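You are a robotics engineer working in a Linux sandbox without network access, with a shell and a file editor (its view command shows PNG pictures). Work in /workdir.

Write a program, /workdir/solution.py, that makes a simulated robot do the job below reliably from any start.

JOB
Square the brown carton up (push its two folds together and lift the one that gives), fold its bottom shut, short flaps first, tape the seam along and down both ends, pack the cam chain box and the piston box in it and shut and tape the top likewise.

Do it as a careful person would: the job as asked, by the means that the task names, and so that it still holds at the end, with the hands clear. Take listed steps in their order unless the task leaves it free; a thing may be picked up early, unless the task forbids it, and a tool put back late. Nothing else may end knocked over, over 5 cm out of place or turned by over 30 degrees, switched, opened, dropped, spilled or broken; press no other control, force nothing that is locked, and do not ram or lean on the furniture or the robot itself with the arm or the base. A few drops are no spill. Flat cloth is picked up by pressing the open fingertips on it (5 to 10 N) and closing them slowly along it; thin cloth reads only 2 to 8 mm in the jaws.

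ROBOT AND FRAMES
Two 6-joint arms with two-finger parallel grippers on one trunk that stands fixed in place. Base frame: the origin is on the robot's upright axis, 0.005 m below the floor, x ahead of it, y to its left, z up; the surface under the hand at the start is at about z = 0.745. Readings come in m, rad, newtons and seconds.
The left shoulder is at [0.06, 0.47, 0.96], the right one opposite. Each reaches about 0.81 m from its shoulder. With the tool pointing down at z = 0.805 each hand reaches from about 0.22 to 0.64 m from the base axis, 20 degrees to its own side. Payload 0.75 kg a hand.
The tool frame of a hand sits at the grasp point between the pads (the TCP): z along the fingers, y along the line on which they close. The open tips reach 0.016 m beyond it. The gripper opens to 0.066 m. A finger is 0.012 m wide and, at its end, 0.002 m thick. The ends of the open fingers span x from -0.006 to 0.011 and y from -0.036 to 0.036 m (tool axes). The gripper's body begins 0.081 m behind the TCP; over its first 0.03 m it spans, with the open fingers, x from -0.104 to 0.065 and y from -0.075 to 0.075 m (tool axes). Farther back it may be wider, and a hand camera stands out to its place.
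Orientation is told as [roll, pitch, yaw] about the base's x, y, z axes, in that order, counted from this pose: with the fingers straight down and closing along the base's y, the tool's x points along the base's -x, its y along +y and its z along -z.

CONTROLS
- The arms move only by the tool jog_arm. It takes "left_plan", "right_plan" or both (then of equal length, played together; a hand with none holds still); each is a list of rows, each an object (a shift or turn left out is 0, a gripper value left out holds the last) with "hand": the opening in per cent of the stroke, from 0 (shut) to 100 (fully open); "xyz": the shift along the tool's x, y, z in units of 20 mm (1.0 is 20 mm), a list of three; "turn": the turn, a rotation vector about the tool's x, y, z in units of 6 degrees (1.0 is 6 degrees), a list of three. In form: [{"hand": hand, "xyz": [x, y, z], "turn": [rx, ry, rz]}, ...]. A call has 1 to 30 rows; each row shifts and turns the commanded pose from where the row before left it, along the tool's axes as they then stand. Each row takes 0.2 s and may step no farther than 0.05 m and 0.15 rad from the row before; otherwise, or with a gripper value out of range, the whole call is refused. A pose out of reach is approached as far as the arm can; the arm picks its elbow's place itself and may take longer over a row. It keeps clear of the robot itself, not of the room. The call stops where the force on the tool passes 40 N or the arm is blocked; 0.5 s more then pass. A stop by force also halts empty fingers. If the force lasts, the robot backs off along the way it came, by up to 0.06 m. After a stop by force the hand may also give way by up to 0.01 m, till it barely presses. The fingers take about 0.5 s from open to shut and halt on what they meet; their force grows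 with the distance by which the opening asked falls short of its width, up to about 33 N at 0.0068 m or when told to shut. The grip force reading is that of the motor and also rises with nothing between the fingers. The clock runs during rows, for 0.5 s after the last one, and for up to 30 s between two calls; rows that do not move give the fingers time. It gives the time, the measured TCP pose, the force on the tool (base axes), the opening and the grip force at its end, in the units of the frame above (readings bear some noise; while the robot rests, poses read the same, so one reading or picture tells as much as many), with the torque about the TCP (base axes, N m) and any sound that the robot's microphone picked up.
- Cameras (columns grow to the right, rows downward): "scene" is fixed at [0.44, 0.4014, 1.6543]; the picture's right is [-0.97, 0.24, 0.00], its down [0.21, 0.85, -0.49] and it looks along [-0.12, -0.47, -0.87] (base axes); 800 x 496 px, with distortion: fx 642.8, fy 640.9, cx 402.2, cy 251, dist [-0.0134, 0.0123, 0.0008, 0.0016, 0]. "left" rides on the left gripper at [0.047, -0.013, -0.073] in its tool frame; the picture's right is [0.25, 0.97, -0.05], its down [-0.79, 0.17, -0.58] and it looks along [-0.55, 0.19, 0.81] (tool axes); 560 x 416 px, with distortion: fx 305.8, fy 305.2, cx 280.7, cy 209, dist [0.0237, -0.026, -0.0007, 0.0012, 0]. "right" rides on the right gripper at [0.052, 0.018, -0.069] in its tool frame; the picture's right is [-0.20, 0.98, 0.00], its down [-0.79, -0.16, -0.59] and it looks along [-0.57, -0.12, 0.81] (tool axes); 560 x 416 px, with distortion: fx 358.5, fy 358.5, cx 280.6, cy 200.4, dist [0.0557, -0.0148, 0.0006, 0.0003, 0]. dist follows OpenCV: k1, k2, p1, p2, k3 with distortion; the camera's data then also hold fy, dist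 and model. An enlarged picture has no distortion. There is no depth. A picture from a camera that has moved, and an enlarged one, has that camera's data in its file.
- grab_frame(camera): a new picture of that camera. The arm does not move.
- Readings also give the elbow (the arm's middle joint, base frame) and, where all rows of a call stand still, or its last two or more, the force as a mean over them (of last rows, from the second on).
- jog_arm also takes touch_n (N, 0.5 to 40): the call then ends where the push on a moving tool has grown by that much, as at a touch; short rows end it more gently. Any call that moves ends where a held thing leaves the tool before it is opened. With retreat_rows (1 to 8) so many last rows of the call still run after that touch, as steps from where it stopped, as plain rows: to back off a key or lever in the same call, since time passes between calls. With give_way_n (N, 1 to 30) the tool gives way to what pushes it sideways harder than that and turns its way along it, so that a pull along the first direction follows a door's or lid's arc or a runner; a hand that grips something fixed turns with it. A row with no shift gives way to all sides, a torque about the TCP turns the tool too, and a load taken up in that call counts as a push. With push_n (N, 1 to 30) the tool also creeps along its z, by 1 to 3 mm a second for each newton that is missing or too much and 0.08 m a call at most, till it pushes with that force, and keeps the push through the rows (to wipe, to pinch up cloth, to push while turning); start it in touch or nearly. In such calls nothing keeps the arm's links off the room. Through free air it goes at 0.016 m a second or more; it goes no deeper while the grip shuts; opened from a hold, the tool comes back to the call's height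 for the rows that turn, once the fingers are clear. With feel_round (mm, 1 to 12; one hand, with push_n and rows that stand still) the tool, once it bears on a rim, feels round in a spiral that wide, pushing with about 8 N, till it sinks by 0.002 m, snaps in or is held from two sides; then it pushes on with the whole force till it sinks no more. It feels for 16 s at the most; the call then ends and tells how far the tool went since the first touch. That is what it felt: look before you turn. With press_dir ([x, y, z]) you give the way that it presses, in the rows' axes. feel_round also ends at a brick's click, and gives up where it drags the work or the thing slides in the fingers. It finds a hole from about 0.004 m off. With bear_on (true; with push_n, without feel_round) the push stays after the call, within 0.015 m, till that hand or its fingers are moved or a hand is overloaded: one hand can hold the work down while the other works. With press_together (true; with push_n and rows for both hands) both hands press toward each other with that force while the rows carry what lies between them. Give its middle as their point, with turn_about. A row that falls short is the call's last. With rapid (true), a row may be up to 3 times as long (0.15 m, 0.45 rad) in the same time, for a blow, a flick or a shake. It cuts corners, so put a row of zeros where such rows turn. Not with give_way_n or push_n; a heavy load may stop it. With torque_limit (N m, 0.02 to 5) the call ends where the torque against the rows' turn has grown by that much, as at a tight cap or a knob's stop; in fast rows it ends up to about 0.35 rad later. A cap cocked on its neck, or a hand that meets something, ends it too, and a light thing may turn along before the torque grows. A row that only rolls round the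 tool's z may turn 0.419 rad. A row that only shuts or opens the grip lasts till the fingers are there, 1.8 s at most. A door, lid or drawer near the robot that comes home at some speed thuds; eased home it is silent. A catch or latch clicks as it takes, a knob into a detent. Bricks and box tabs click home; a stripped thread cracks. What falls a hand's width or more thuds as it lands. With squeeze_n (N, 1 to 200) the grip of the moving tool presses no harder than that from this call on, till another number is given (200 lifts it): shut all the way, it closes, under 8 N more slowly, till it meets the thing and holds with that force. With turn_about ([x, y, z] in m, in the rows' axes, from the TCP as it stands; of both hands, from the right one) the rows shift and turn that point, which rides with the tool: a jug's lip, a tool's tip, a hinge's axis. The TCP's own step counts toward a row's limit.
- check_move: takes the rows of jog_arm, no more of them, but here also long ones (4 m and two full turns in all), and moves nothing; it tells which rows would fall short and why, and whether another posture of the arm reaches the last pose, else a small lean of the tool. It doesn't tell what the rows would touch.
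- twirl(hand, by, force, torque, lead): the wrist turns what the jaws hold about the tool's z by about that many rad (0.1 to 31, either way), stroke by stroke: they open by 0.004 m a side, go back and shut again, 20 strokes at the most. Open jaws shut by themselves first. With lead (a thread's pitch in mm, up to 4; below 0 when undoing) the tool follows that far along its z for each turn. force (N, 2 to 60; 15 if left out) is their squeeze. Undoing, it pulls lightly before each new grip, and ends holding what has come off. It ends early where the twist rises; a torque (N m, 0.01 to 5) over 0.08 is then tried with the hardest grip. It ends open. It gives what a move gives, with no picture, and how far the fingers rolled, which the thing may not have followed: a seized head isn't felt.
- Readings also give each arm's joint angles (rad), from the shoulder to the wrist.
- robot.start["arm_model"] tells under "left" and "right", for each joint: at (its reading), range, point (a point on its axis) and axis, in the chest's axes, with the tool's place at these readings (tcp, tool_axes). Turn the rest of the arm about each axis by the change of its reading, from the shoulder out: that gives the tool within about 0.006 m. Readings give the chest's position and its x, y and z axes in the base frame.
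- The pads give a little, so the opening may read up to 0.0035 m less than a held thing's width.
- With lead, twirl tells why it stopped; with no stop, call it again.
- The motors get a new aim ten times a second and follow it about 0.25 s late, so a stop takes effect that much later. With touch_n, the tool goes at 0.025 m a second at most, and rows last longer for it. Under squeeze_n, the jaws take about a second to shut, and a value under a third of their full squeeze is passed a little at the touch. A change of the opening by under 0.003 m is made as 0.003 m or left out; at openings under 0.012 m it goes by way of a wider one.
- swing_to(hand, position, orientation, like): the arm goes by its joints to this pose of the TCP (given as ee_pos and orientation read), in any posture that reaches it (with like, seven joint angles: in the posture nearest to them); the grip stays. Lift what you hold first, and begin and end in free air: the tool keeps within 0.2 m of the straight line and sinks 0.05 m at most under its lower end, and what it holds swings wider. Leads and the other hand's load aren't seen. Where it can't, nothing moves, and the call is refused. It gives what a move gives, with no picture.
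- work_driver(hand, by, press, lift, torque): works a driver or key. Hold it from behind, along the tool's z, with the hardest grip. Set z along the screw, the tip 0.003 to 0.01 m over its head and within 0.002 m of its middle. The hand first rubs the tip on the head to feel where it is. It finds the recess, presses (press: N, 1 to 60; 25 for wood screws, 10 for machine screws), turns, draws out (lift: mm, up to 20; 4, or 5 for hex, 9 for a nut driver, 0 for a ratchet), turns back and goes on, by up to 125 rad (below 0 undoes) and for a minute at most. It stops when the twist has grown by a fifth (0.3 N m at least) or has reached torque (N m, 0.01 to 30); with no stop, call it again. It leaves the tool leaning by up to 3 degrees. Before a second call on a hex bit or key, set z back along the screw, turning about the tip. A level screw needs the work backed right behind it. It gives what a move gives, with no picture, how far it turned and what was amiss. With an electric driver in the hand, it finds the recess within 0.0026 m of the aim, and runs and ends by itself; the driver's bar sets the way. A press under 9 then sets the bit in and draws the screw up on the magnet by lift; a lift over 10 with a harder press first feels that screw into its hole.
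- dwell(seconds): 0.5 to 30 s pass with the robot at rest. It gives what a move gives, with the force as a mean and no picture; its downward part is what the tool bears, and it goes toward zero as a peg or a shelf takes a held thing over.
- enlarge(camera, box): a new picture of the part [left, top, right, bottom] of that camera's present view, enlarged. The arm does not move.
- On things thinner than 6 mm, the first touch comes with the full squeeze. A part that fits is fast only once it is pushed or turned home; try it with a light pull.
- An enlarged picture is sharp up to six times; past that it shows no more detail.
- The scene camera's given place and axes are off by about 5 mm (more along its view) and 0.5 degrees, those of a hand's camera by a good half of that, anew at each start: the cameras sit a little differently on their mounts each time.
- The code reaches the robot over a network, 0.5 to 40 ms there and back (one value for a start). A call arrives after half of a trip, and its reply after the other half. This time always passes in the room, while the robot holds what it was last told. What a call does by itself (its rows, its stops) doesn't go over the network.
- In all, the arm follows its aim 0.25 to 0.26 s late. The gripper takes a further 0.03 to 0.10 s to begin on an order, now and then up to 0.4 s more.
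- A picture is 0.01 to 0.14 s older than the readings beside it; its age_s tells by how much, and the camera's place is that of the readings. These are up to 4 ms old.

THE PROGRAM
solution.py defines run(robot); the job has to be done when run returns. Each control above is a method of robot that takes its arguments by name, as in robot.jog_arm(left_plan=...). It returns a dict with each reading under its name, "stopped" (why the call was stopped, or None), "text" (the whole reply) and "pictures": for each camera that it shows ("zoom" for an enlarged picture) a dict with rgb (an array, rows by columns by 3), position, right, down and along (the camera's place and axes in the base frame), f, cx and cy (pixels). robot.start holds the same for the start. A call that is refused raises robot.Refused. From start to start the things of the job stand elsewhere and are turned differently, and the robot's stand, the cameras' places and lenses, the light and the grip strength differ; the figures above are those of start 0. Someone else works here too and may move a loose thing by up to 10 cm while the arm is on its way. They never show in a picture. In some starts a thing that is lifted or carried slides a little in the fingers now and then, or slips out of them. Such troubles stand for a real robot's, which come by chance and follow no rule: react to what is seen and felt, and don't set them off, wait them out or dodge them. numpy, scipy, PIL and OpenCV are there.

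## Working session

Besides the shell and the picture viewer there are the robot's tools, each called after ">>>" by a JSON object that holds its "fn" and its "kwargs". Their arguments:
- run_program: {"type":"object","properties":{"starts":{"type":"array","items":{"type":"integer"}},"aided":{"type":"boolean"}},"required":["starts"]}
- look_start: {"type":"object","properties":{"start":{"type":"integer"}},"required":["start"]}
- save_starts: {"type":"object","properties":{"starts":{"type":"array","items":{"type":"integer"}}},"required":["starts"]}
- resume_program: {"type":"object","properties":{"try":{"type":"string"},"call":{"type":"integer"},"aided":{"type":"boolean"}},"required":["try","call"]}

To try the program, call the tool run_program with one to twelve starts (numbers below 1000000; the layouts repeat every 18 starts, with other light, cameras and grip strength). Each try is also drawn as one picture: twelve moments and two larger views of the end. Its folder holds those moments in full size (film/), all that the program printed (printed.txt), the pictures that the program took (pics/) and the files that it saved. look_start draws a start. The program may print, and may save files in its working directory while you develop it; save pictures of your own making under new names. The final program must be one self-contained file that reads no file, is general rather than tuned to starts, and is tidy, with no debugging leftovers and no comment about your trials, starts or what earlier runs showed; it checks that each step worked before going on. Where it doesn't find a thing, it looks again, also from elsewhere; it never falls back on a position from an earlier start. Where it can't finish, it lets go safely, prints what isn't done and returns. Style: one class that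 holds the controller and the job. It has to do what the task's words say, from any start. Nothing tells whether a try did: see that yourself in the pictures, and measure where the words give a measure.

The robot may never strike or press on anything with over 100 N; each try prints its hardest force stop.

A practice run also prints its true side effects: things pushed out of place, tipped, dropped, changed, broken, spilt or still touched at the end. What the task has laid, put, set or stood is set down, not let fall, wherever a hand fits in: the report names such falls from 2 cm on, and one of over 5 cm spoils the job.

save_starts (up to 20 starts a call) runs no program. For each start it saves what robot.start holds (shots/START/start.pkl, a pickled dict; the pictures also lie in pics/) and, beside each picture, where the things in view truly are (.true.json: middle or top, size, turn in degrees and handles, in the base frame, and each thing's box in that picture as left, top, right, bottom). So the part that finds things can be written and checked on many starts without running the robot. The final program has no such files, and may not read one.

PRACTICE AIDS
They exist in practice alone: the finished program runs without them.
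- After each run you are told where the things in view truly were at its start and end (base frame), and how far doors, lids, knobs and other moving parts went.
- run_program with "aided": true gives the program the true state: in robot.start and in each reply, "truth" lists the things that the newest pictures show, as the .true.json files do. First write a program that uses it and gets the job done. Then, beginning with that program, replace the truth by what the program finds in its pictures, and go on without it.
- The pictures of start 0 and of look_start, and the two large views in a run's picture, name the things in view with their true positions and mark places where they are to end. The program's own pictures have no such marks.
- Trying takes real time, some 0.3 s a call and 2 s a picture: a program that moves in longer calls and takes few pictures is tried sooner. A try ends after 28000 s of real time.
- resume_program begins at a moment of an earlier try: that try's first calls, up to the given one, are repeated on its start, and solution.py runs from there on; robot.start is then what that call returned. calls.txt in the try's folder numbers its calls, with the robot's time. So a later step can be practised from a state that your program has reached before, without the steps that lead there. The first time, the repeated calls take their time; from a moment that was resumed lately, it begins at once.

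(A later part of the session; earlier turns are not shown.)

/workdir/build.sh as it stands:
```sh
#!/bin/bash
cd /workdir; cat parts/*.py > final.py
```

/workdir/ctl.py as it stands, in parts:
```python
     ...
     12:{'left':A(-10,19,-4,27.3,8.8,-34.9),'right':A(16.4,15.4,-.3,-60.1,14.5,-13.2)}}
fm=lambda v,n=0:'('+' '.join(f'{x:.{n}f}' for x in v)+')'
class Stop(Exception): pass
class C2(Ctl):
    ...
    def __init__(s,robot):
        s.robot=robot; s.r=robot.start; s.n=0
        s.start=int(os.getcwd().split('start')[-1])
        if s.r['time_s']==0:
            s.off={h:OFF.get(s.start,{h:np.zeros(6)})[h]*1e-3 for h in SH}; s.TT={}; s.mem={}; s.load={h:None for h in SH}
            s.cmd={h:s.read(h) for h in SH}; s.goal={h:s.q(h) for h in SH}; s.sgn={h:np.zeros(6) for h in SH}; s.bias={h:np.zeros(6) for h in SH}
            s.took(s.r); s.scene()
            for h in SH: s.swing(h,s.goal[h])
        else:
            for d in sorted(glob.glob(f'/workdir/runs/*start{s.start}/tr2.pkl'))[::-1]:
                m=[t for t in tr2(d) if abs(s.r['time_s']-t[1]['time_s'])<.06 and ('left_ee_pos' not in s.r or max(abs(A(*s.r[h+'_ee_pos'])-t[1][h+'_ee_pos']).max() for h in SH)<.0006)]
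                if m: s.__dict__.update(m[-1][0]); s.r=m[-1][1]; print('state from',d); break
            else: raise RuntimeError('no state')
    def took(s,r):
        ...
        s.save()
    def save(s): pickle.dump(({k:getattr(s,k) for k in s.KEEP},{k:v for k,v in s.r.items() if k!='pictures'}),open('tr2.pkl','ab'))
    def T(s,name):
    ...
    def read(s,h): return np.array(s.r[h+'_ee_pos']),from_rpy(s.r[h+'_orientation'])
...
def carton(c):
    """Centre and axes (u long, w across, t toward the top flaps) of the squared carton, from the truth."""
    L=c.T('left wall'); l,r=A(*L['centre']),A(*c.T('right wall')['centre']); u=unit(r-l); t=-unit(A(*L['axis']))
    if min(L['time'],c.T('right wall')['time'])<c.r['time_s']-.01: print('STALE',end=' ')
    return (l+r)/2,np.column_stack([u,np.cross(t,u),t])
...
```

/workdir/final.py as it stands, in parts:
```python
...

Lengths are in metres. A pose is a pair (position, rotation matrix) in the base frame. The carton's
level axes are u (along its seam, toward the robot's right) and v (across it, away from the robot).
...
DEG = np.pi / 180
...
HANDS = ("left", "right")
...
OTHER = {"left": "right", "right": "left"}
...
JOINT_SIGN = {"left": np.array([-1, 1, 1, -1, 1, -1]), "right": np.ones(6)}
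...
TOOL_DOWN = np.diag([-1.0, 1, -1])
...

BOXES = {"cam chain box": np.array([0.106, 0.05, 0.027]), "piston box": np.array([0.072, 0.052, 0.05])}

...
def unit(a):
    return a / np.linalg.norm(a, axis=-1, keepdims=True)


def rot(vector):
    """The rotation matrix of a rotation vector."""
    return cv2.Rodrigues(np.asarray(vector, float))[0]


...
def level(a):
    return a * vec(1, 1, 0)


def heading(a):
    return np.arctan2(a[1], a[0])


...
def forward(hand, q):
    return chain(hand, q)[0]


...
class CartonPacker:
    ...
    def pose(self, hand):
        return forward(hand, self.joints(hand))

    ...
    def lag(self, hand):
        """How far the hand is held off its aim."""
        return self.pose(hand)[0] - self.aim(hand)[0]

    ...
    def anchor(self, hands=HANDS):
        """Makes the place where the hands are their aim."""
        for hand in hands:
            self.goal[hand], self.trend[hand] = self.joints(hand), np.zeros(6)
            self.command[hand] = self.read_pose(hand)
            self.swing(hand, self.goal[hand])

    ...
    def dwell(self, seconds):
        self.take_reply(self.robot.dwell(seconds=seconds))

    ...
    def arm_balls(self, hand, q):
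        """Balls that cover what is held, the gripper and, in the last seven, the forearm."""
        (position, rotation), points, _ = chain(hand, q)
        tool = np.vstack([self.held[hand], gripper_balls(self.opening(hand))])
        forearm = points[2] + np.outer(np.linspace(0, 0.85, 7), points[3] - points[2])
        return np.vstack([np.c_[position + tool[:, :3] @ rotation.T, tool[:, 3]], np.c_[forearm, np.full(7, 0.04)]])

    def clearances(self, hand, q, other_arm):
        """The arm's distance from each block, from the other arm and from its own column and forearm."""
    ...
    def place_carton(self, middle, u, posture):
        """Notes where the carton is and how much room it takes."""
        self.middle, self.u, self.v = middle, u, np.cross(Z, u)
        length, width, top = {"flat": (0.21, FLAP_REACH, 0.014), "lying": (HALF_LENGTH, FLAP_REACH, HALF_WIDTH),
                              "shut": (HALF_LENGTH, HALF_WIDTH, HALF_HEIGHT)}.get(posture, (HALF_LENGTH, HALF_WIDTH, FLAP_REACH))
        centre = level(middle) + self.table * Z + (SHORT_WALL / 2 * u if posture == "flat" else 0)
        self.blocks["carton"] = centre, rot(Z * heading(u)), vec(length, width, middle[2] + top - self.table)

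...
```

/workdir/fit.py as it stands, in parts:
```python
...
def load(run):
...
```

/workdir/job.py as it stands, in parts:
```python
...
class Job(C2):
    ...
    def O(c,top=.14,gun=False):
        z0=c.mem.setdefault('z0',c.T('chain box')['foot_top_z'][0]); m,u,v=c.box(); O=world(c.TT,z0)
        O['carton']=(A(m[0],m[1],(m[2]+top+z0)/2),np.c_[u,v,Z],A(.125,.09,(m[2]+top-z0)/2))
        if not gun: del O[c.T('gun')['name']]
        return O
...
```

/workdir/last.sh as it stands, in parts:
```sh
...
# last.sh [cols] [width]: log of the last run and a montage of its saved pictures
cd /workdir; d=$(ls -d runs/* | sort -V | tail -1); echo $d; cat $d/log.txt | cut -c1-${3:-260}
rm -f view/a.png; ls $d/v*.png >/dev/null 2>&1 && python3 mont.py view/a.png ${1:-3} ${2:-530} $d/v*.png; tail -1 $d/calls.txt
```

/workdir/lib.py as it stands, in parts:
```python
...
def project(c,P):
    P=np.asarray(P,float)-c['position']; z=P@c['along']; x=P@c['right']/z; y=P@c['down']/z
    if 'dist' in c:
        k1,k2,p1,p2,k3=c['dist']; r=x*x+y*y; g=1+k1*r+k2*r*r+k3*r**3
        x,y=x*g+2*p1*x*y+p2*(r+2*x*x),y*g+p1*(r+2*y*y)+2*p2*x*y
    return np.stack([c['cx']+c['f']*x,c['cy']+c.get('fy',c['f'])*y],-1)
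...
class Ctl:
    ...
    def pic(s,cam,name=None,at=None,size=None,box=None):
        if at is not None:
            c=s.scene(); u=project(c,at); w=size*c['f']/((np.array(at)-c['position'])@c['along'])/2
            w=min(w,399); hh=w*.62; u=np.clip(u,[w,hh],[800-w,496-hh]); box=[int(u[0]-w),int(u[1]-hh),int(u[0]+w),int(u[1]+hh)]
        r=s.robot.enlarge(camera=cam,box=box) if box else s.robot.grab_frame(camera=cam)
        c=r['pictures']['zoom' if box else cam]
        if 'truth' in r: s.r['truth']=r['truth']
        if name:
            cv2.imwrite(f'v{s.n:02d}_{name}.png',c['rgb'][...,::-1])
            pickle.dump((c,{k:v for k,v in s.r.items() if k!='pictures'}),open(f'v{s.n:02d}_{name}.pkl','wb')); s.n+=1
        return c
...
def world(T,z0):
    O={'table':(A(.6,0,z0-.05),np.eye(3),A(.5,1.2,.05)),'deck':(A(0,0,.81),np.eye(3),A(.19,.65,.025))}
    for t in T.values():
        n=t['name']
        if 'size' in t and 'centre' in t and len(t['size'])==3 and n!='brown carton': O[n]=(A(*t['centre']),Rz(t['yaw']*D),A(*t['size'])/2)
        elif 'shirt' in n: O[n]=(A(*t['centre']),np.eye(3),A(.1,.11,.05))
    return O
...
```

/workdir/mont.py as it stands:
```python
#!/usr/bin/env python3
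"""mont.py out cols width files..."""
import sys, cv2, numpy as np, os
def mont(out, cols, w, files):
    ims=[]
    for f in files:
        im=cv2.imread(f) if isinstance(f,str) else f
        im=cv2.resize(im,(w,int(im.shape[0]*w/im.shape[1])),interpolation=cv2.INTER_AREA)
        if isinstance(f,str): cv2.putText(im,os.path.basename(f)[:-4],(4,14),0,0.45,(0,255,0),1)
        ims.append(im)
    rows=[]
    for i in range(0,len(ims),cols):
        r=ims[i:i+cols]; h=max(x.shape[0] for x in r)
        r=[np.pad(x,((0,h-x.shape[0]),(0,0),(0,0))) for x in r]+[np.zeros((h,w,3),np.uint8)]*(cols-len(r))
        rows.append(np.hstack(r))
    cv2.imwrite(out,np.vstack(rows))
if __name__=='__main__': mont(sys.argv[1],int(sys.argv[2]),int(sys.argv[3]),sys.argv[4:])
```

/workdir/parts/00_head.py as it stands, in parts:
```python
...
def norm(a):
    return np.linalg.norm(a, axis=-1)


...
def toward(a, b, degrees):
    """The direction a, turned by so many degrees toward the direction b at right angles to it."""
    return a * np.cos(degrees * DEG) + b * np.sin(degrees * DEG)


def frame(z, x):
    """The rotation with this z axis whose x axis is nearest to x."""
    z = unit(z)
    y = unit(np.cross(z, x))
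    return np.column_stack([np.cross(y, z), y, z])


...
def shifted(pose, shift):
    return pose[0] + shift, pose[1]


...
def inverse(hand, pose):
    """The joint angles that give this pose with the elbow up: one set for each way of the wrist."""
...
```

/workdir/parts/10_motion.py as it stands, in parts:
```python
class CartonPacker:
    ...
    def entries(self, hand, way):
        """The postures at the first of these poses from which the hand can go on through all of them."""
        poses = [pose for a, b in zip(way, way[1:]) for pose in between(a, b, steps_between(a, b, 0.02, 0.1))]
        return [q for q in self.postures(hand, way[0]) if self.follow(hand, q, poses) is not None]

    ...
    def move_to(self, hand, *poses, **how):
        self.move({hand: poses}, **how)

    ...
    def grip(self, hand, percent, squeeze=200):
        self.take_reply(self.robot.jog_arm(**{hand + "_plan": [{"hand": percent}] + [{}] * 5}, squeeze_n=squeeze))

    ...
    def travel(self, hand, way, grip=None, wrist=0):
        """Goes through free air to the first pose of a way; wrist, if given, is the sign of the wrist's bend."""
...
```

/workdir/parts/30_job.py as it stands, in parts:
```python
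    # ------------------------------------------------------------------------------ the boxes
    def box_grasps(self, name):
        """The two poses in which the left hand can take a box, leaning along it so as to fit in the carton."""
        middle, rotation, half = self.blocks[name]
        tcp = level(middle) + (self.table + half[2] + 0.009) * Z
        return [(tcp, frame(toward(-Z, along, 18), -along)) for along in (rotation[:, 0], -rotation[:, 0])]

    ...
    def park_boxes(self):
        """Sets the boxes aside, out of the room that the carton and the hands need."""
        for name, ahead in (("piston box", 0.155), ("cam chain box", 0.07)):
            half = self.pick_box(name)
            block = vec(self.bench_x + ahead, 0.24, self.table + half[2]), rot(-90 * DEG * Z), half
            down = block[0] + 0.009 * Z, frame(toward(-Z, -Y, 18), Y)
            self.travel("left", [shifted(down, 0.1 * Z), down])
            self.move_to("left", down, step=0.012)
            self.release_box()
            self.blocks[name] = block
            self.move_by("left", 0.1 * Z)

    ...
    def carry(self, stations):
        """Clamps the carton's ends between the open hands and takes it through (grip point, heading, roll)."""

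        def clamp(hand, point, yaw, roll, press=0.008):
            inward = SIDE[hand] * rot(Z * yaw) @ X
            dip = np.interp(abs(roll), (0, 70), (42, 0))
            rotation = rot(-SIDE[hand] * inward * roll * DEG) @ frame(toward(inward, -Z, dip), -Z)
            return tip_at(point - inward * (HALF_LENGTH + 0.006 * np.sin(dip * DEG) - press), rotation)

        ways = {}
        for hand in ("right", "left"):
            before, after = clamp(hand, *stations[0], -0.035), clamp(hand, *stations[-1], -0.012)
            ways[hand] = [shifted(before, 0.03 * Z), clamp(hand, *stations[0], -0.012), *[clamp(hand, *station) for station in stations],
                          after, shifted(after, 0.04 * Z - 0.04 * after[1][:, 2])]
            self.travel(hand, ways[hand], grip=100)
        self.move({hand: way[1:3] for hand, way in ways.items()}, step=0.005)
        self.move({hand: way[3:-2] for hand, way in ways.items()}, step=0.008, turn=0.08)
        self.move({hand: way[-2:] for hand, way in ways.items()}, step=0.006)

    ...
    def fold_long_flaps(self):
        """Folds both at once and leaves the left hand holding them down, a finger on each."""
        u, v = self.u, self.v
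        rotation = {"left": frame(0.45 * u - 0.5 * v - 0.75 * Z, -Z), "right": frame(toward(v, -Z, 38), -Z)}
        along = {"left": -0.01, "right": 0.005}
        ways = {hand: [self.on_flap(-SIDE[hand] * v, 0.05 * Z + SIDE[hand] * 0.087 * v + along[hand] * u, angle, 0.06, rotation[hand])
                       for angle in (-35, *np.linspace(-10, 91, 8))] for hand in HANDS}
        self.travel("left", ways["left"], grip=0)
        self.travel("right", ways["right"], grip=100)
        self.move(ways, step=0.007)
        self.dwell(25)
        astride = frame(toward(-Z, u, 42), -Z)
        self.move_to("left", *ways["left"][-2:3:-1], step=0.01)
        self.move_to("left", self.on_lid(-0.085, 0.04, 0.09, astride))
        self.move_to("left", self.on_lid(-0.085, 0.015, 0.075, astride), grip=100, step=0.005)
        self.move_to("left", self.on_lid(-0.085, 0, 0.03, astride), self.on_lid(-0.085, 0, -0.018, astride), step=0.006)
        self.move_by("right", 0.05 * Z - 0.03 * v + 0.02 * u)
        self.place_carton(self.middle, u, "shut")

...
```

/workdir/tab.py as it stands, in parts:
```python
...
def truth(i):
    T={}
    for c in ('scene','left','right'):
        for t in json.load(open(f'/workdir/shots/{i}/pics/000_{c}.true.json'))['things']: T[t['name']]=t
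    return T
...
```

```bash
cd /workdir && cat > dev.py <<'E'
"""Dev subclass: truth, logs, resume."""
import sys,os,glob,pickle,traceback,copy,time
from final import *
import final
np.set_printoptions(precision=4,suppress=True,linewidth=200)
A=vec; D=DEG
OFF={14:{'left':A(5.8,0,-3.2,-5.1,-4.7,-14.7),'right':A(17.4,.1,-4.9,-52.5,-4.4,-25.4)},
     5:{'left':A(17.7,-5.8,-.6,-39.5,7.2,-33.8),'right':A(10.6,-4.4,-5.6,-32.6,14.3,-3.1)},
     12:{'left':A(-10,19,-4,27.3,8.8,-34.9),'right':A(16.4,15.4,-.3,-60.1,14.5,-13.2)}}
fm=lambda v,n=0:'('+' '.join(f'{x:.{n}f}' for x in v)+')'
def loadall(f):
    f=open(f,'rb'); o=[]
    while True:
        try: o.append(pickle.load(f))
        except EOFError: return o
def true_carton(TT):
    L,Rr=TT['brown carton left wall'],TT['brown carton right wall']; l,r=A(*L['centre']),A(*Rr['centre'])
    return (l+r)/2,unit(r-l),-unit(A(*L['axis'])),min(L['time'],Rr['time'])
class Dev(CartonPacker):
    def __init__(s,robot):
        sys.stdout=open('log.txt','w',buffering=1); s.DRY='dry' in os.getcwd(); s.start=int(os.getcwd().split('start')[-1]); s.TT={}; s.n=0; s.low={}
        if robot.start['time_s']==0:
            super().__init__(robot); s.take_reply(dict(robot.start,text='')); s.fresh=True
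        else:
            for d in sorted(glob.glob(f'/workdir/runs/*start{s.start}/marks.pkl'))[::-1]:
                m=[t for t in loadall(d) if abs(robot.start['time_s']-t['reply']['time_s'])<.06 and max(abs(A(*robot.start[h+'_ee_pos'])-t['reply'][h+'_ee_pos']).max() for h in HANDS)<.001]
                if m: dry=s.DRY; super().__init__(robot); s.__dict__.update(m[-1]); s.DRY=dry; s.fresh=False; s.n=0; print('from',d.split('/')[-2]); break
            else: raise KeyError('no state')
        if s.DRY: robot.c=s
    def take_reply(s,r):
        super().take_reply(r); s.note(r)
    def note(s,r):
        for t in r.get('truth',[]): s.TT[t['name']]=dict(t,time=r['time_s'])
    def T(s,name):
        for n,t in s.TT.items():
            if n.endswith(name): return t
    def mark(s,tag):
        s.dwell(.5); low=' '.join(f'{k}:{v*1e3:.0f}' for k,v in s.low.items() if v<.012); s.low={}
        pickle.dump({k:({a:b for a,b in v.items() if a!='pictures'} if k=='reply' else v) for k,v in s.__dict__.items() if k!='robot'},open('marks.pkl','ab'))
        print('MARK',tag,f"@{s.reply['time_s']}@",s.state(),low and 'LOW '+low)
    def state(s):
        if s.DRY or 'brown carton right wall' not in s.TT or 'brown carton left wall' not in s.TT: return ''
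        now=s.reply['time_s']-.01; g=lambda n:(lambda t:f"{t['now']:.0f}"+'?'*(t['time']<now) if t else '-')(s.TT.get('brown carton '+n))
        m,u,t,tm=true_carton(s.TT)
        return f"w{g('left wall')} "+' '.join(k[0]+'['+' '.join(g(f'{n} {k} flap') for n in ('left','right','front','back'))+']' for k in ('bottom','top'))+f" {fm(m*1e3)}{heading(u)/D:.0f} t{fm(t,2)}"+'?'*(tm<now)
    def show(s,tag='',hands=HANDS):
        snd=s.sounds[getattr(s,'heard',0):].replace('heard:','').replace(' ','').replace('rip','r').replace(',',''); s.heard=len(s.sounds)
        if not s.DRY: print(' ',tag,' '.join(h[0]+fm(s.lag(h)@np.c_[s.u,s.v,Z]*1e3) for h in hands),s.state(),snd)
    verbose=False
    def play(s,paths,grip=None):
        for st in zip(*paths.values()):
            q=dict(s.goal,**dict(zip(paths,st)))
            for h in paths if s.DRY else ():
                for k,g in zip([*s.blocks,'arm','fore','column'],s.clearances(h,q[h],s.arm_balls(OTHER[h],q[OTHER[h]]))):
                    if k not in ('carton','clutter'): k=h[0]+'.'+k.split()[0]; s.low[k]=min(s.low.get(k,9),g)
        super().play(paths,grip)
    def move(s,ways,**kw):
        super().move(ways,**kw)
        if s.verbose:
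            f=[f for f in traceback.extract_stack() if not f.name.startswith('move')][-1]; s.show(f'{f.name[:6]}:{f.lineno}')
    def pic(s,cam,name,at=None,size=None):
        r=s.robot.grab_frame(camera=cam); c=r['pictures'][cam]; s.note(r)
        if at is not None:
            import lib
            u=lib.project(c,at); w=min(size*c['f']/((at-c['position'])@c['along'])/2,399); hh=w*.62; u=np.clip(u,[w,hh],[800-w,496-hh])
            c=s.robot.enlarge(camera=cam,box=[int(u[0]-w),int(u[1]-hh),int(u[0]+w),int(u[1]+hh)])['pictures']['zoom']
        cv2.imwrite(f'v{s.n:02d}_{name}.png',c['rgb'][...,::-1]); s.n+=1
    def steps(s,*names):
        for n in names:
            n,*a=n if isinstance(n,tuple) else (n,)
            try: getattr(s,n)(*a)
            except RuntimeError as e:
                if s.DRY: raise
                print('FAIL',n,e,[f.lineno for f in traceback.extract_tb(e.__traceback__)][1:]); s.show(); s.pic('scene','fail'); s.pic('left','l'); s.pic('right','r'); return False
            if not n.startswith(('find','pic')): s.mark(n)
        return True
class Aided(Dev):
    def block(s,t): return A(*t['centre']),rot(Z*t['yaw']*D),A(*t['size'])/2
    def survey(s,x=.38):
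        s.offset={h:OFF.get(s.start,{h:np.zeros(6)})[h]*1e-3 for h in HANDS}; s.anchor()
        s.table=s.T('piston box')['foot_top_z'][0]; s.bench_x=x
        s.blocks['table']=A(.6,0,s.table-.05),np.eye(3),A(.5,1.2,.05)
        for n in (*BOXES,'gun','leaflet'):
            if s.T(n): s.blocks[n]=s.block(s.T(n))
        t=s.T('brown carton'); s.place_carton(A(*t['centre'][:2],s.table),rot(Z*t['yaw']*D)@X,'flat')
    def find_carton(s,posture):
        if s.DRY: return
        m,u,t,_=true_carton(s.TT)
        if posture=='flat': u=np.cross(t,Z); m=level(A(*s.T('left wall')['centre'])+.035*u)+s.table*Z
        s.place_carton(m,unit(level(u)),posture)
    def find_box(s,n):
        if not s.DRY: s.blocks[n]=s.block(s.T(n))
    def find_gun(s): s.find_box('gun')
    def true_grasp(s):
        G=s.T('gun'); p,R=s.pose('right'); g=(A(*G['centre'])-p)@R; d=g-(A(*G['handles'][0])-p)@R; x=unit(d*A(1,0,1))
        print('   grasp',fm(g*1e3),round(np.arctan2(x[2],x[0])/D,1),round(d[1]*1e3,1),'STALE'*(G['time']<s.reply['time_s']-.01))
        return g,np.column_stack([x,-Y,np.cross(x,-Y)])
    def find_roller(s):
        if not s.DRY: s.pic('left','roller'); s.gun_in_hand=s.true_grasp()
E
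cat > dry.py <<'E'
"""python3 dry.py RUN CALL | START : kinematic dry run of solution.py (reach, path and clearance only)."""
import sys,os,runpy,shutil
sys.path.insert(0,'/workdir'); os.system('/workdir/build.sh')
from dev import *
if len(sys.argv)>2:
    d=glob.glob(f'/workdir/runs/{sys.argv[1]}*')[0]; n=int(d.split('start')[-1])
    t=[float(l.split()[1]) for l in open(d+'/calls.txt') if l.split()[0]==sys.argv[2]][0]
    st=[x['reply'] for x in loadall(d+'/marks.pkl') if abs(x['reply']['time_s']-t)<.06][-1]
else: n=int(sys.argv[1]); st=None
S=pickle.load(open(f'/workdir/shots/{n%18}/start.pkl','rb'))
if st is None:
    from tab import truth
    st=dict(S,truth=list(truth(n%18).values()))
class Robot:
    Refused=KeyError; start=dict(st,pictures=S['pictures']); t=st['time_s']; op={h:st[h+'_opening'] for h in HANDS}
    def __getattr__(s,name):
        def f(**kw):
            r=dict(st); s.t+=1; r['time_s']=s.t; r['stopped']=None; r['text']=''; c=s.c; r['pictures']=dict(S['pictures'])
            for h in HANDS:
                q=c.goal[h]-c.offset[h]; p,R=forward(h,q); r[h+'_ee_pos']=p.tolist(); r[h+'_orientation']=Rotation.from_matrix(R@TOOL_DOWN).as_euler('xyz').tolist()
                r[h+'_joint angles']=np.insert(q*JOINT_SIGN[h],2,0).tolist()
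                for row in kw.get(h+'_plan',[]): s.op[h]=row.get('hand',s.op[h]/.00066)*.00066
                r[h+'_opening']=s.op[h]
            r['pictures']['zoom']=r['pictures'].get(kw.get('camera'))
            return r
        return f
w=f'/tmp/dry_start{n}'; shutil.rmtree(w,ignore_errors=True); os.makedirs(w); os.chdir(w); out=sys.stdout
try: runpy.run_path('/workdir/solution.py')['run'](Robot()); os.system("grep LOW log.txt | sed 's/@.*LOW//;s/MARK//' | tr '\n' ';'"); print('dry ok',file=out)
except Exception: print(''.join(l for l in traceback.format_exc().splitlines(True)[3:] if not l.startswith('    ')),file=out); os.system('tail -1 log.txt'); sys.exit(1)
E
cat > last.py <<'E'
"""last.py [run] [cols] [width]: logs of the last run(s), marks turned into call numbers, and a montage of the saved pictures"""
import sys,glob,re,os
from mont import mont
a=sys.argv[1:]; R=sorted(glob.glob('/workdir/runs/*'))
key=a.pop(0) if a and len(a[0])>=3 else os.path.basename(R[-1])[:3]
F=[]
for d in [r for r in R if os.path.basename(r)==key] or [r for r in R if os.path.basename(r).startswith(key)]:
    C=[(float(l.split()[1]),l.split()[0]) for l in open(d+'/calls.txt') if 'dwell' in l]
    print('==',os.path.basename(d))
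    print(re.sub(r'@([\d.]+)@',lambda m:'#'+min(C,key=lambda c:abs(c[0]-float(m[1])))[1],open(d+'/log.txt').read()).replace('MARK ','').replace('-0.00','0').replace('0.00','0').replace('1.00','1'),end='')
    F+=sorted(glob.glob(d+'/v*.png'))
if F: mont('/workdir/view/a.png',int(a[0]) if a else 3,int(a[1]) if a[1:] else 500,F)
E
cat > solution.py <<'E'
import sys; sys.path.insert(0,'/workdir')
from dev import *
def run(robot):
    c=Aided(robot); x=float(os.environ.get('BX',.38))
    shut=lambda p:[('find_carton',p),'fold_short_flaps',('find_carton',p),'fold_long_flaps',('find_carton','shut'),'find_gun','take_gun','tape_seam','put_gun_back']
    c.steps(('survey',x),'park_boxes','drag_flat',('find_carton','flat'),'open_folds','set_creases',('find_carton','lying'),('stand_up','bottom up'),*shut('bottom up'),
      ('find_carton','shut'),'lay_down',('find_carton','lying'),('stand_up','top up'),('find_carton','top up'),('pack','cam chain box',20),('pack','piston box',-16),*shut('top up'))
E
BX=.35 python3 dry.py 0; BX=.40 python3 dry.py 17;  python3 dry.py 14
```

```text
MARK set_creases @48.0@  
  File "/workdir/solution.py", line 6, in run
  File "/workdir/dev.py", line 71, in steps
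  File "/workdir/final.py", line 564, in stand_up
  File "/workdir/final.py", line 541, in carry
  File "/workdir/final.py", line 389, in travel
RuntimeError: the left hand has no way to [0.35 0.18 0.87]

MARK survey @3.0@  
  File "/workdir/solution.py", line 6, in run
  File "/workdir/dev.py", line 71, in steps
  File "/workdir/final.py", line 439, in park_boxes
  File "/workdir/final.py", line 423, in pick_box
ValueError: max() iterable argument is empty

MARK set_creases @49.0@  
  File "/workdir/solution.py", line 6, in run
  File "/workdir/dev.py", line 71, in steps
  File "/workdir/final.py", line 564, in stand_up
  File "/workdir/final.py", line 541, in carry
  File "/workdir/final.py", line 389, in travel
RuntimeError: the left hand has no way to [0.38 0.18 0.87]
```

```bash
cd /workdir && python3 - <<'E'
s=open('dev.py').read()
s=s.replace("    def pic(s,cam","""    def travel(s,h,way,**kw):
        if s.DRY and not s.entries(h,way):
            for p in way: sys.stderr.write(f"{fm(p[0]*1e3)} {norm(p[0]-.2*p[1][:,2]-SHOULDER[h]):.3f} {' '.join(fm(q[3:]/D) for q in inverse(h,p))}\\n")
        super().travel(h,way,**kw)
    def pic(s,cam""")
open('dev.py','w').write(s)
E
python3 dry.py 14 2>&1 | head -22
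```

```text
(377 184 874) 0.340 (-104 85 -108) (76 -85 72)
(377 162 844) 0.355 (-108 85 -105) (72 -85 75)
(377 142 844) 0.361 (-111 84 -106) (69 -84 74)
(377 142 947) 0.342 (-109 79 -120) (71 -79 60)
(378 142 948) 0.344 (-109 79 -130) (71 -79 50)
(380 142 948) 0.345 (-109 79 -140) (71 -79 40)
(380 142 949) 0.328 (-113 73 -149) (67 -73 31)
(380 142 951) 0.318 (-115 65 -160) (65 -65 20)
(381 142 953) 0.316 (-113 56 -174) (67 -56 6)
(382 141 955) 0.324 (-105 48 168) (75 -48 -12)
(384 141 957) 0.341 (-91 43 144) (89 -43 -36)
(386 140 959) 0.367 (-74 43 119) (106 -43 -61)
(388 139 960) 0.398 (-58 50 97) (122 -50 -83)
(372 132 960) 0.375 (-61 41 92) (119 -41 -88)
(356 122 960) 0.356 (-62 31 85) (118 -31 -95)
(340 111 960) 0.343 (-59 21 74) (121 -21 -106)
(325 97 960) 0.338 (-41 12 47) (139 -12 -133)
(311 82 960) 0.341 (19 9 -21) (-161 -9 159)
(311 82 897) 0.322 (144 5 -147) (-36 -5 33)
(300 98 897) 0.302 (150 6 -153) (-30 -6 27)
(282 122 964) 0.298 (24 9 -27) (-156 -9 153)
MARK set_creases @49.0@  
```

```bash
cd /workdir && cat > ed.py <<'E'
"""from ed import rep: exact, unique replacement in parts/*.py or dev.py"""
import glob,re
def rep(a,b,files=None):
    F=[f for f in files or glob.glob('/workdir/parts/*.py')+['/workdir/dev.py'] if a in open(f).read()]
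    assert len(F)==1 and open(F[0]).read().count(a)==1,(F,a[:60])
    s=open(F[0]).read(); open(F[0],'w').write(s.replace(a,b))
def redef(name,text):
    """replace the def of that name (function or method) in parts by text"""
    for f in glob.glob('/workdir/parts/*.py'):
        s=open(f).read(); m=re.search(r'^( *)def '+name+r'\(.*\n(?:\n*\1 .*\n)*',s,re.M)
        if m: open(f,'w').write(s[:m.start()]+(text.strip('\n')+'\n' if text else '')+s[m.end()+(0 if text else 1 if m[1] else 2):]); return
    raise KeyError(name)
E
python3 - <<'E'
from ed import *
rep("dip = np.interp(abs(roll), (0, 70), (42, 0))","dip = np.interp(point[2], (0.81, 0.93), (35, 0)) * (1 - abs(roll) / 90)  # keeps the wrist above the deck")
redef('box_grasps','''
    def box_grasp(self, name, leans):
        """The left hand's way down to a box, leaning along it by the first of these angles that reaches, or None."""
        middle, rotation, half = self.blocks[name]
        tcp = level(middle) + (self.table + half[2] + 0.009) * Z
        outward = rotation[:, 0] * np.sign(rotation[:, 0] @ (tcp - SHOULDER["left"]))
        for lean, along in itertools.product(leans, (outward, -outward)):
            grasp = tcp, frame(toward(-Z, along, lean), -along)
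            way = [shifted(grasp, -0.09 * grasp[1][:, 2]), grasp]
            if self.entries("left", way):
                return way
        return None
''')
redef('pick_box','''
    def pick_box(self, name, leans):
        way = self.box_grasp(name, leans)
        self.travel("left", way, grip=100)
        self.move_to("left", way[1])
        self.grip("left", 0, squeeze=10)
        half = self.blocks.pop(name)[2]
        self.held["left"] = np.array([[x, 0, 0.009, norm(half[1:])] for x in (-0.03, 0, 0.03)])
        self.move_to("left", way[0])
        return half
''')
rep('''            half = self.pick_box(name)
            block''','''            half = self.pick_box(name, (18, 30, 42))
            lean = np.arccos(-self.aim("left")[1][2, 2]) / DEG
            block''')
rep("frame(toward(-Z, -Y, 18), Y)","frame(toward(-Z, -Y, lean), Y)")
rep("half = self.pick_box(name)\n","half = self.pick_box(name, (18,))\n")
rep("        super().move(ways,**kw)\n","        s.inmove=True; super().move(ways,**kw); s.inmove=False\n")
rep("            for h in paths if s.DRY else ():\n","            for h in paths if s.DRY else ():\n                if s.inmove: s.low[h[0]+'.q5']=min(s.low.get(h[0]+'.q5',9),abs(q[h][4])/D/1e3)\n")
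rep("    verbose=False","    verbose=inmove=False")
E
(BX=.35 python3 dry.py 0; BX=.40 python3 dry.py 17;  python3 dry.py 14) 2>&1 | tail -60
```

```text
(397 -164 856) 0.368 (106 84 109) (-74 -84 -71)
(397 -142 826) 0.385 (110 84 107) (-70 -84 -73)
(397 -122 826) 0.392 (113 82 108) (-67 -82 -72)
(397 -122 930) 0.369 (110 78 120) (-70 -78 -60)
(398 -122 931) 0.371 (110 78 130) (-70 -78 -50)
(400 -122 931) 0.372 (110 77 140) (-70 -77 -40)
(401 -122 931) 0.373 (110 77 151) (-70 -77 -29)
(403 -122 932) 0.375 (110 77 161) (-70 -77 -19)
(404 -122 932) 0.376 (110 77 171) (-70 -77 -9)
(405 -122 933) 0.377 (110 77 -179) (-70 -77 1)
(406 -122 933) 0.378 (110 77 -168) (-70 -77 12)
(407 -122 933) 0.379 (110 77 -158) (-70 -77 22)
(408 -122 933) 0.379 (110 77 -148) (-70 -77 32)
(425 -125 933) 0.419 (100 82 -141) (-80 -82 39)
(442 -127 933) 0.461 (93 87 -134) (-87 -87 46)
(458 -126 933) 0.503 (87 93 -127) (-93 -93 53)
(473 -123 933) 0.544 (84 100 -120) (-96 -100 60)
(487 -119 933) 0.584 (84 108 -109) (-96 -108 71)
(487 -119 875) 0.581 (67 100 -114) (-113 -100 66)
(500 -135 875) 0.587 (66 102 -112) (-114 -102 68)
(523 -164 928) 0.601 (69 110 -102) (-111 -110 78)
MARK set_creases @48.0@  
  File "/workdir/solution.py", line 6, in run
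  File "/workdir/dev.py", line 76, in steps
  File "/workdir/final.py", line 570, in stand_up
  File "/workdir/final.py", line 547, in carry
  File "/workdir/dev.py", line 65, in travel
  File "/workdir/final.py", line 389, in travel
RuntimeError: the right hand has no way to [ 0.4  -0.16  0.86]

(377 -164 874) 0.345 (107 84 108) (-73 -84 -72)
(377 -142 844) 0.361 (111 84 106) (-69 -84 -74)
(377 -122 844) 0.369 (114 82 107) (-66 -82 -73)
(377 -122 947) 0.350 (112 77 120) (-68 -77 -60)
(378 -122 948) 0.352 (111 77 130) (-69 -77 -50)
(380 -122 948) 0.353 (111 77 140) (-69 -77 -40)
(381 -122 948) 0.354 (111 77 151) (-69 -77 -29)
(383 -122 949) 0.356 (111 77 161) (-69 -77 -19)
(384 -122 949) 0.357 (111 77 171) (-69 -77 -9)
(385 -122 950) 0.358 (111 77 -179) (-69 -77 1)
(386 -122 950) 0.359 (111 77 -169) (-69 -77 11)
(387 -122 950) 0.360 (111 77 -158) (-69 -77 22)
(388 -122 950) 0.360 (111 77 -148) (-69 -77 32)
(404 -127 950) 0.396 (101 81 -142) (-79 -81 38)
(420 -131 950) 0.434 (94 86 -136) (-86 -86 44)
(435 -132 950) 0.473 (88 92 -130) (-92 -92 50)
(450 -132 950) 0.512 (84 98 -124) (-96 -98 56)
(463 -130 950) 0.549 (82 105 -117) (-98 -105 63)
(463 -130 891) 0.548 (70 98 -121) (-110 -98 59)
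(475 -147 891) 0.554 (70 100 -120) (-110 -100 60)
(497 -178 940) 0.567 (70 106 -114) (-110 -106 66)
MARK set_creases @49.0@  
  File "/workdir/solution.py", line 6, in run
  File "/workdir/dev.py", line 76, in steps
  File "/workdir/final.py", line 570, in stand_up
  File "/workdir/final.py", line 547, in carry
  File "/workdir/dev.py", line 65, in travel
  File "/workdir/final.py", line 389, in travel
RuntimeError: the right hand has no way to [ 0.38 -0.16  0.87]
```

```bash
cd /workdir && python3 - <<'E'
from ed import *
rep("""            dip = np.interp(point[2], (0.81, 0.93), (35, 0)) * (1 - abs(roll) / 90)  # keeps the wrist above the deck
            rotation = rot(-SIDE[hand] * inward * roll * DEG) @ frame(toward(inward, -Z, dip), -Z)
""","""            dip = (np.interp(point[2], (0.81, 0.93), (35, 0)) if hand == "left" else 35) * (1 - abs(roll) / 90)
            rotation = rot(-SIDE[hand] * inward * roll * DEG) @ frame(toward(inward, -Z, dip), -SIDE[hand] * Z)
""")
rep("shifted(after, 0.04 * Z - 0.04 * after[1][:, 2])","shifted(after, 0.04 * Z - 0.025 * after[1][:, 2])")
rep("for p in way: sys.stderr","for p in way[::1+len(way)//12]: sys.stderr")
E
(BX=.35 python3 dry.py 0; BX=.40 python3 dry.py 17;  python3 dry.py 14) 2>&1 | grep -v 'dev.py\|solution.py' | tail -60
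```

```text
MARK take_gun @201.0@  LOW r.table:1 r.gun:-33
  File "/workdir/final.py", line 689, in tape_seam
  File "/workdir/final.py", line 332, in move_by
  File "/workdir/final.py", line 329, in move_to
  File "/workdir/final.py", line 325, in move
RuntimeError: a move leads out of reach

 park_boxes  l.table:-25 l.cam:5 l.piston:4; drag_flat  l.table:-0 r.table:2; open_folds  l.table:2 r.table:9; take_gun  r.table:1 r.gun:-33; tape_seam  r.arm:11 l.arm:-4; put_gun_back  r.table:-19 r.gun:-24; pack  l.table:-7 l.piston:11 l.cam:5; pack  l.table:-5 l.piston:4; fold_long_flaps  l.q5:4; take_gun  r.table:1 r.gun:-33; tape_seam  r.table:1 r.arm:11 l.q5:4 l.arm:-4; put_gun_back  r.table:-19 r.gun:-24;dry ok
 park_boxes  l.table:-24 l.cam:4 l.piston:3; drag_flat  l.table:-0 l.arm:9 r.table:2; open_folds  l.table:2 r.table:9 r.gun:-21; take_gun  r.table:1 r.gun:-31; tape_seam  r.arm:11 l.arm:-4; put_gun_back  r.table:-19 r.gun:-25; pack  l.table:-8 l.piston:11 l.cam:4; pack  l.table:-5 l.piston:3; fold_long_flaps  l.q5:3; take_gun  r.table:1 r.gun:-31; tape_seam  r.table:1 r.arm:11 l.q5:5 l.arm:-4; put_gun_back  r.table:-19 r.gun:-25;dry ok
```

```bash
cd /workdir && python3 - <<'E'
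from ed import *
rep("astride = frame(toward(-Z, u, 42), -Z)","astride = frame(toward(-Z, toward(u, -v, 25), 45), -Z)")
E
sed -i 's/c=Aided(robot);/c=Aided(robot); c.verbose=True;/' solution.py
(BX=.35 python3 dry.py 0; BX=.40 python3 dry.py 17;  python3 dry.py 14) 2>&1 | grep -v 'dev.py\|solution.py' | tail -60
```

```text
 park_boxes  l.table:-24 l.cam:5 l.piston:4; drag_flat  l.table:-0 r.table:2 r.q5:9; open_folds  l.table:2 r.table:9 r.gun:5 r.leaflet:6; stand_up  r.leaflet:-47; fold_short_flaps  r.leaflet:-42; take_gun  r.table:1 r.gun:-33; tape_seam  r.leaflet:-17 r.arm:11 l.arm:-4; put_gun_back  r.table:-19 r.gun:-24; lay_down  r.leaflet:-48; stand_up  r.leaflet:-64; pack  l.table:-7 l.piston:11 l.cam:5; pack  l.table:-5 l.piston:4; fold_short_flaps  r.leaflet:-41; take_gun  r.table:1 r.gun:-33; tape_seam  r.table:1 r.leaflet:-43 r.arm:11 l.arm:-4; put_gun_back  r.table:-19 r.gun:-24;dry ok
 park_boxes  l.table:-25 l.cam:5 l.piston:4; drag_flat  l.table:-0 r.table:2; open_folds  l.table:2 r.table:9; take_gun  r.table:1 r.gun:-33; tape_seam  r.arm:11 l.arm:-4; put_gun_back  r.table:-19 r.gun:-24; pack  l.table:-7 l.piston:11 l.cam:5; pack  l.table:-5 l.piston:4; take_gun  r.table:1 r.gun:-33; tape_seam  r.table:1 r.arm:11 l.arm:-4; put_gun_back  r.table:-19 r.gun:-24;dry ok
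 park_boxes  l.table:-24 l.cam:4 l.piston:3; drag_flat  l.table:-0 l.arm:9 r.table:2; open_folds  l.table:2 r.table:9 r.gun:-21; take_gun  r.table:1 r.gun:-31; tape_seam  r.arm:11 l.arm:-4; put_gun_back  r.table:-19 r.gun:-25; pack  l.table:-8 l.piston:11 l.cam:4; pack  l.table:-5 l.piston:3; take_gun  r.table:1 r.gun:-31; tape_seam  r.table:1 r.arm:11 l.arm:-4; put_gun_back  r.table:-19 r.gun:-25;dry ok
```

>>> {"fn": "run_program", "kwargs": {"starts": [14], "aided": true}}

```text
start 14: the program crashed; ended at 61 s after 30 calls; force stops 1, the hardest at 40 N; side effects: parts carton back is still touched; picture: runs/040_start14/film.png
truly, at the start (base frame, m): brown carton middle [0.39, -0.14, 0.749], turned -87.0 degrees; cam chain box middle [0.37, 0.198, 0.761], turned -102.0 degrees; brown carton inside top [0.346, -0.142, 0.836], turned -87.0 degrees; piston box middle [0.479, 0.224, 0.773], turned -32.0 degrees; brown carton left wall middle [0.389, -0.105, 0.756], turned to 2.0 degrees (shut 90.0, open 0.0); brown carton left bottom flap middle [0.299, -0.109, 0.756], turned to 0.0 degrees (shut 90.0, open 0.0); brown carton front bottom flap middle [0.297, -0.145, 0.749], turned to 0.0 degrees (shut 90.0, open 0.0); brown carton left top flap middle [0.479, -0.101, 0.756], turned to 0.0 degrees (shut 90.0, open 0.0); brown carton front top flap middle [0.484, -0.136, 0.749], turned to 0.0 degrees (shut 90.0, open 0.0); brown carton back wall middle [0.398, -0.31, 0.759], turned to 178.0 degrees (shut 90.0, open 0.0); brown carton back bottom flap middle [0.305, -0.314, 0.759], turned to 0.0 degrees (shut 90.0, open 0.0); brown carton back top flap middle [0.492, -0.306, 0.759], turned to 0.0 degrees (shut 90.0, open 0.0);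 brown carton right wall middle [0.4, -0.345, 0.752], turned to 2.0 degrees (shut 90.0, open 0.0); brown carton right bottom flap middle [0.31, -0.349, 0.752], turned to -0.0 degrees (shut 90.0, open 0.0); brown carton right top flap middle [0.49, -0.341, 0.752], turned to -0.0 degrees (shut 90.0, open 0.0); red tape gun middle [0.438, -0.503, 0.776], turned -14.0 degrees
truly, at the end (base frame, m): brown carton middle [0.39, -0.138, 0.753], turned -85.0 degrees; cam chain box middle [0.447, 0.243, 0.761], turned -90.0 degrees; brown carton inside top [0.346, -0.144, 0.84], turned -85.0 degrees; piston box middle [0.533, 0.24, 0.773], turned -90.0 degrees; brown carton right wall middle [0.407, -0.342, 0.749], turned to 2.0 degrees (shut 90.0, open 0.0); brown carton back wall middle [0.404, -0.307, 0.757], turned to 178.0 degrees (shut 90.0, open 0.0); brown carton left wall middle [0.387, -0.103, 0.761], turned to 2.0 degrees (shut 90.0, open 0.0); brown carton left bottom flap middle [0.298, -0.11, 0.761], turned to 0.0 degrees (shut 90.0, open 0.0); brown carton right bottom flap middle [0.317, -0.349, 0.749], turned to 0.0 degrees (shut 90.0, open 0.0); brown carton back bottom flap middle [0.31, -0.315, 0.757], turned to 0.0 degrees (shut 90.0, open 0.0); brown carton right top flap middle [0.496, -0.335, 0.749], turned to 0.0 degrees (shut 90.0, open 0.0); brown carton back top flap middle [0.497, -0.3, 0.757], turned to 0.0 degrees (shut 90.0, open 0.0); brown carton front bottom flap middle [0.296, -0.145, 0.753], turned to 0.0 degrees (shut 90.0, open 0.0); brown carton left top flap middle [0.477, -0.096, 0.761], turned to 0.0 degrees (shut 90.0, open 0.0); brown carton front top flap middle [0.484, -0.13, 0.753], turned to 0.0 degrees (shut 90.0, open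 0.0); red tape gun middle [0.438, -0.503, 0.776], turned -14.0 degrees
truly, parts that move: brown carton left wall turns from 90 (shut) to 0 (open) degrees: 2 at the start, 2 to 2 on the way, 2 at the end; brown carton left bottom flap turns from 90 (shut) to 0 (open) degrees: 0 at the start, 0 to 0 on the way, 0 at the end; brown carton front bottom flap turns from 90 (shut) to 0 (open) degrees: 0 at the start, 0 to 0 on the way, 0 at the end; brown carton left top flap turns from 90 (shut) to 0 (open) degrees: 0 at the start, 0 to 0 on the way, 0 at the end; brown carton front top flap turns from 90 (shut) to 0 (open) degrees: 0 at the start, 0 to 0 on the way, 0 at the end; brown carton back wall turns from 90 (shut) to 0 (open) degrees: 178 at the start, 178 to 178 on the way, 178 at the end; brown carton back bottom flap turns from 90 (shut) to 0 (open) degrees: 0 at the start, 0 to 0 on the way, 0 at the end; brown carton back top flap turns from 90 (shut) to 0 (open) degrees: 0 at the start, 0 to 0 on the way, 0 at the end
    ~~~~~~~~~^^^^^^^^^^^^^^^^^^^^^^^^^^^^^^^^^^^^^^^^^^^^^^^^^^^^^^^^^^^
  File "/workdir/dev.py", line 59, in move
    s.inmove=True; super().move(ways,**kw); s.inmove=False
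                   ~~~~~~~~~~~~^^^^^^^^^^^
  File "/workdir/final.py", line 326, in move
    self.play(paths, grip)
    ~~~~~~~~~^^^^^^^^^^^^^
  File "/workdir/dev.py", line 57, in play
    super().play(paths,grip)
    ~~~~~~~~~~~~^^^^^^^^^^^^
  File "/workdir/final.py", line 293, in play
    raise RuntimeError(f"a move was stopped ({reason})")
RuntimeError: a move was stopped (stopped in row 11 (right hand): the force on the tool passed its limit at 40 N (the readings are from after the stop); the commanded pose is now the measured one)

During handling of the above exception, another exception occurred:

Traceback (most recent call last):
  File "solution.py", line 6, in run
    c.steps(('survey',x),'park_boxes','drag_flat',('find_carton','flat'),'open_folds','set_creases',('find_carton','lying'),('stand_up','bottom up'),*shut('bottom up'),
    ~~~~~~~^^^^^^^^^^^^^^^^^^^^^^^^^^^^^^^^^^^^^^^^^^^^^^^^^^^^^^^^^^^^^^^^^^^^^^^^^^^^^^^^^^^^^^^^^^^^^^^^^^^^^^^^^^^^^^^^^^^^^^^^^^^^^^^^^^^^^^^^^^^^^^^^^^^^^^^^^^^^^
  File "/workdir/dev.py", line 79, in steps
    print('FAIL',n,e,[f.lineno for f in traceback.extract_tb(e.__traceback__)][1:]); s.show(); s.pic('scene','fail'); s.pic('left','l'); s.pic('right','r'); return False
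                                                                                               ~~~~~^^^^^^^^^^^^^^^^
  File "/workdir/dev.py", line 67, in pic
    r=s.robot.grab_frame(camera=cam); c=r['pictures'][cam]; s.note(r)
                                                            ~~~~~~^^^
  File "/workdir/dev.py", line 33, in note
    for t in r.get('truth',[]): s.TT[t['name']]=dict(t,time=r['time_s'])
                                                            ~^^^^^^^^^^
KeyError: 'time_s'
```

```bash
cd /workdir && python3 last.py
```

```text
== 040_start14
survey #3 w2 b[0 -0 0 0] t[0 -0 0 0] (394 -225 754)-87 t(1 0.05 0) 
  pick_b:430 l(2 -1 2) r(-0 -0 0) w2 b[0 -0 0 0] t[0 -0? 0 0] (394 -225 754)-87 t(1 0.05 0) 
  pick_b:434 l(-1 1 -2) r(-0 -0 0) w2 b[0 -0 0 0] t[0 -0? 0 0] (394 -225 754)-87 t(1 0.05 0) 
  park_b:449 l(-2 1 2) r(-0 -0 0) w2 b[0 -0 0 0] t[0 -0? 0 0] (394 -225 754)-87 t(1 0.05 0) 
  park_b:452 l(-3 1 -2) r(-0 0 0) w2 b[0 -0 0 0] t[0 -0? 0 0] (394 -225 754)-87 t(1 0.05 0) 
  pick_b:430 l(0 -0 0) r(-0 0 0) w2 b[0 -0 0 0] t[0 -0 0 0] (394 -225 754)-87 t(1 0.05 0) 
  pick_b:434 l(-1 -0 -1) r(-0 0 0) w2 b[0 -0 0 0] t[0 -0 0 0] (394 -225 754)-87 t(1 0.05 0) 
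  park_b:449 l(-1 0 -0) r(-0 0 0) w2 b[0 -0 0 0] t[0 -0? 0 0] (394 -225 754)-87 t(1 0.05 0) 
  park_b:452 l(-1 0 0) r(-0 0 0) w2 b[0 -0 0 0] t[0 -0? 0 0] (394 -225 754)-87 t(1 0.05 0) 
park_boxes #22 w2 b[0 -0 0 0] t[0 -0? 0 0] (394 -225 754)-87 t(1 0.05 0) 
FAIL drag_flat a move was stopped (stopped in row 11 (right hand): the force on the tool passed its limit at 40 N (the readings are from after the stop); the commanded pose is now the measured one) [485, 59, 326, 57, 293]
   l(1 -0 1) r(-0 0 0) w2 b[0 0 0 0] t[0 0 0 0] (397 -222 755)-85 t(1 0.08 0) 
```

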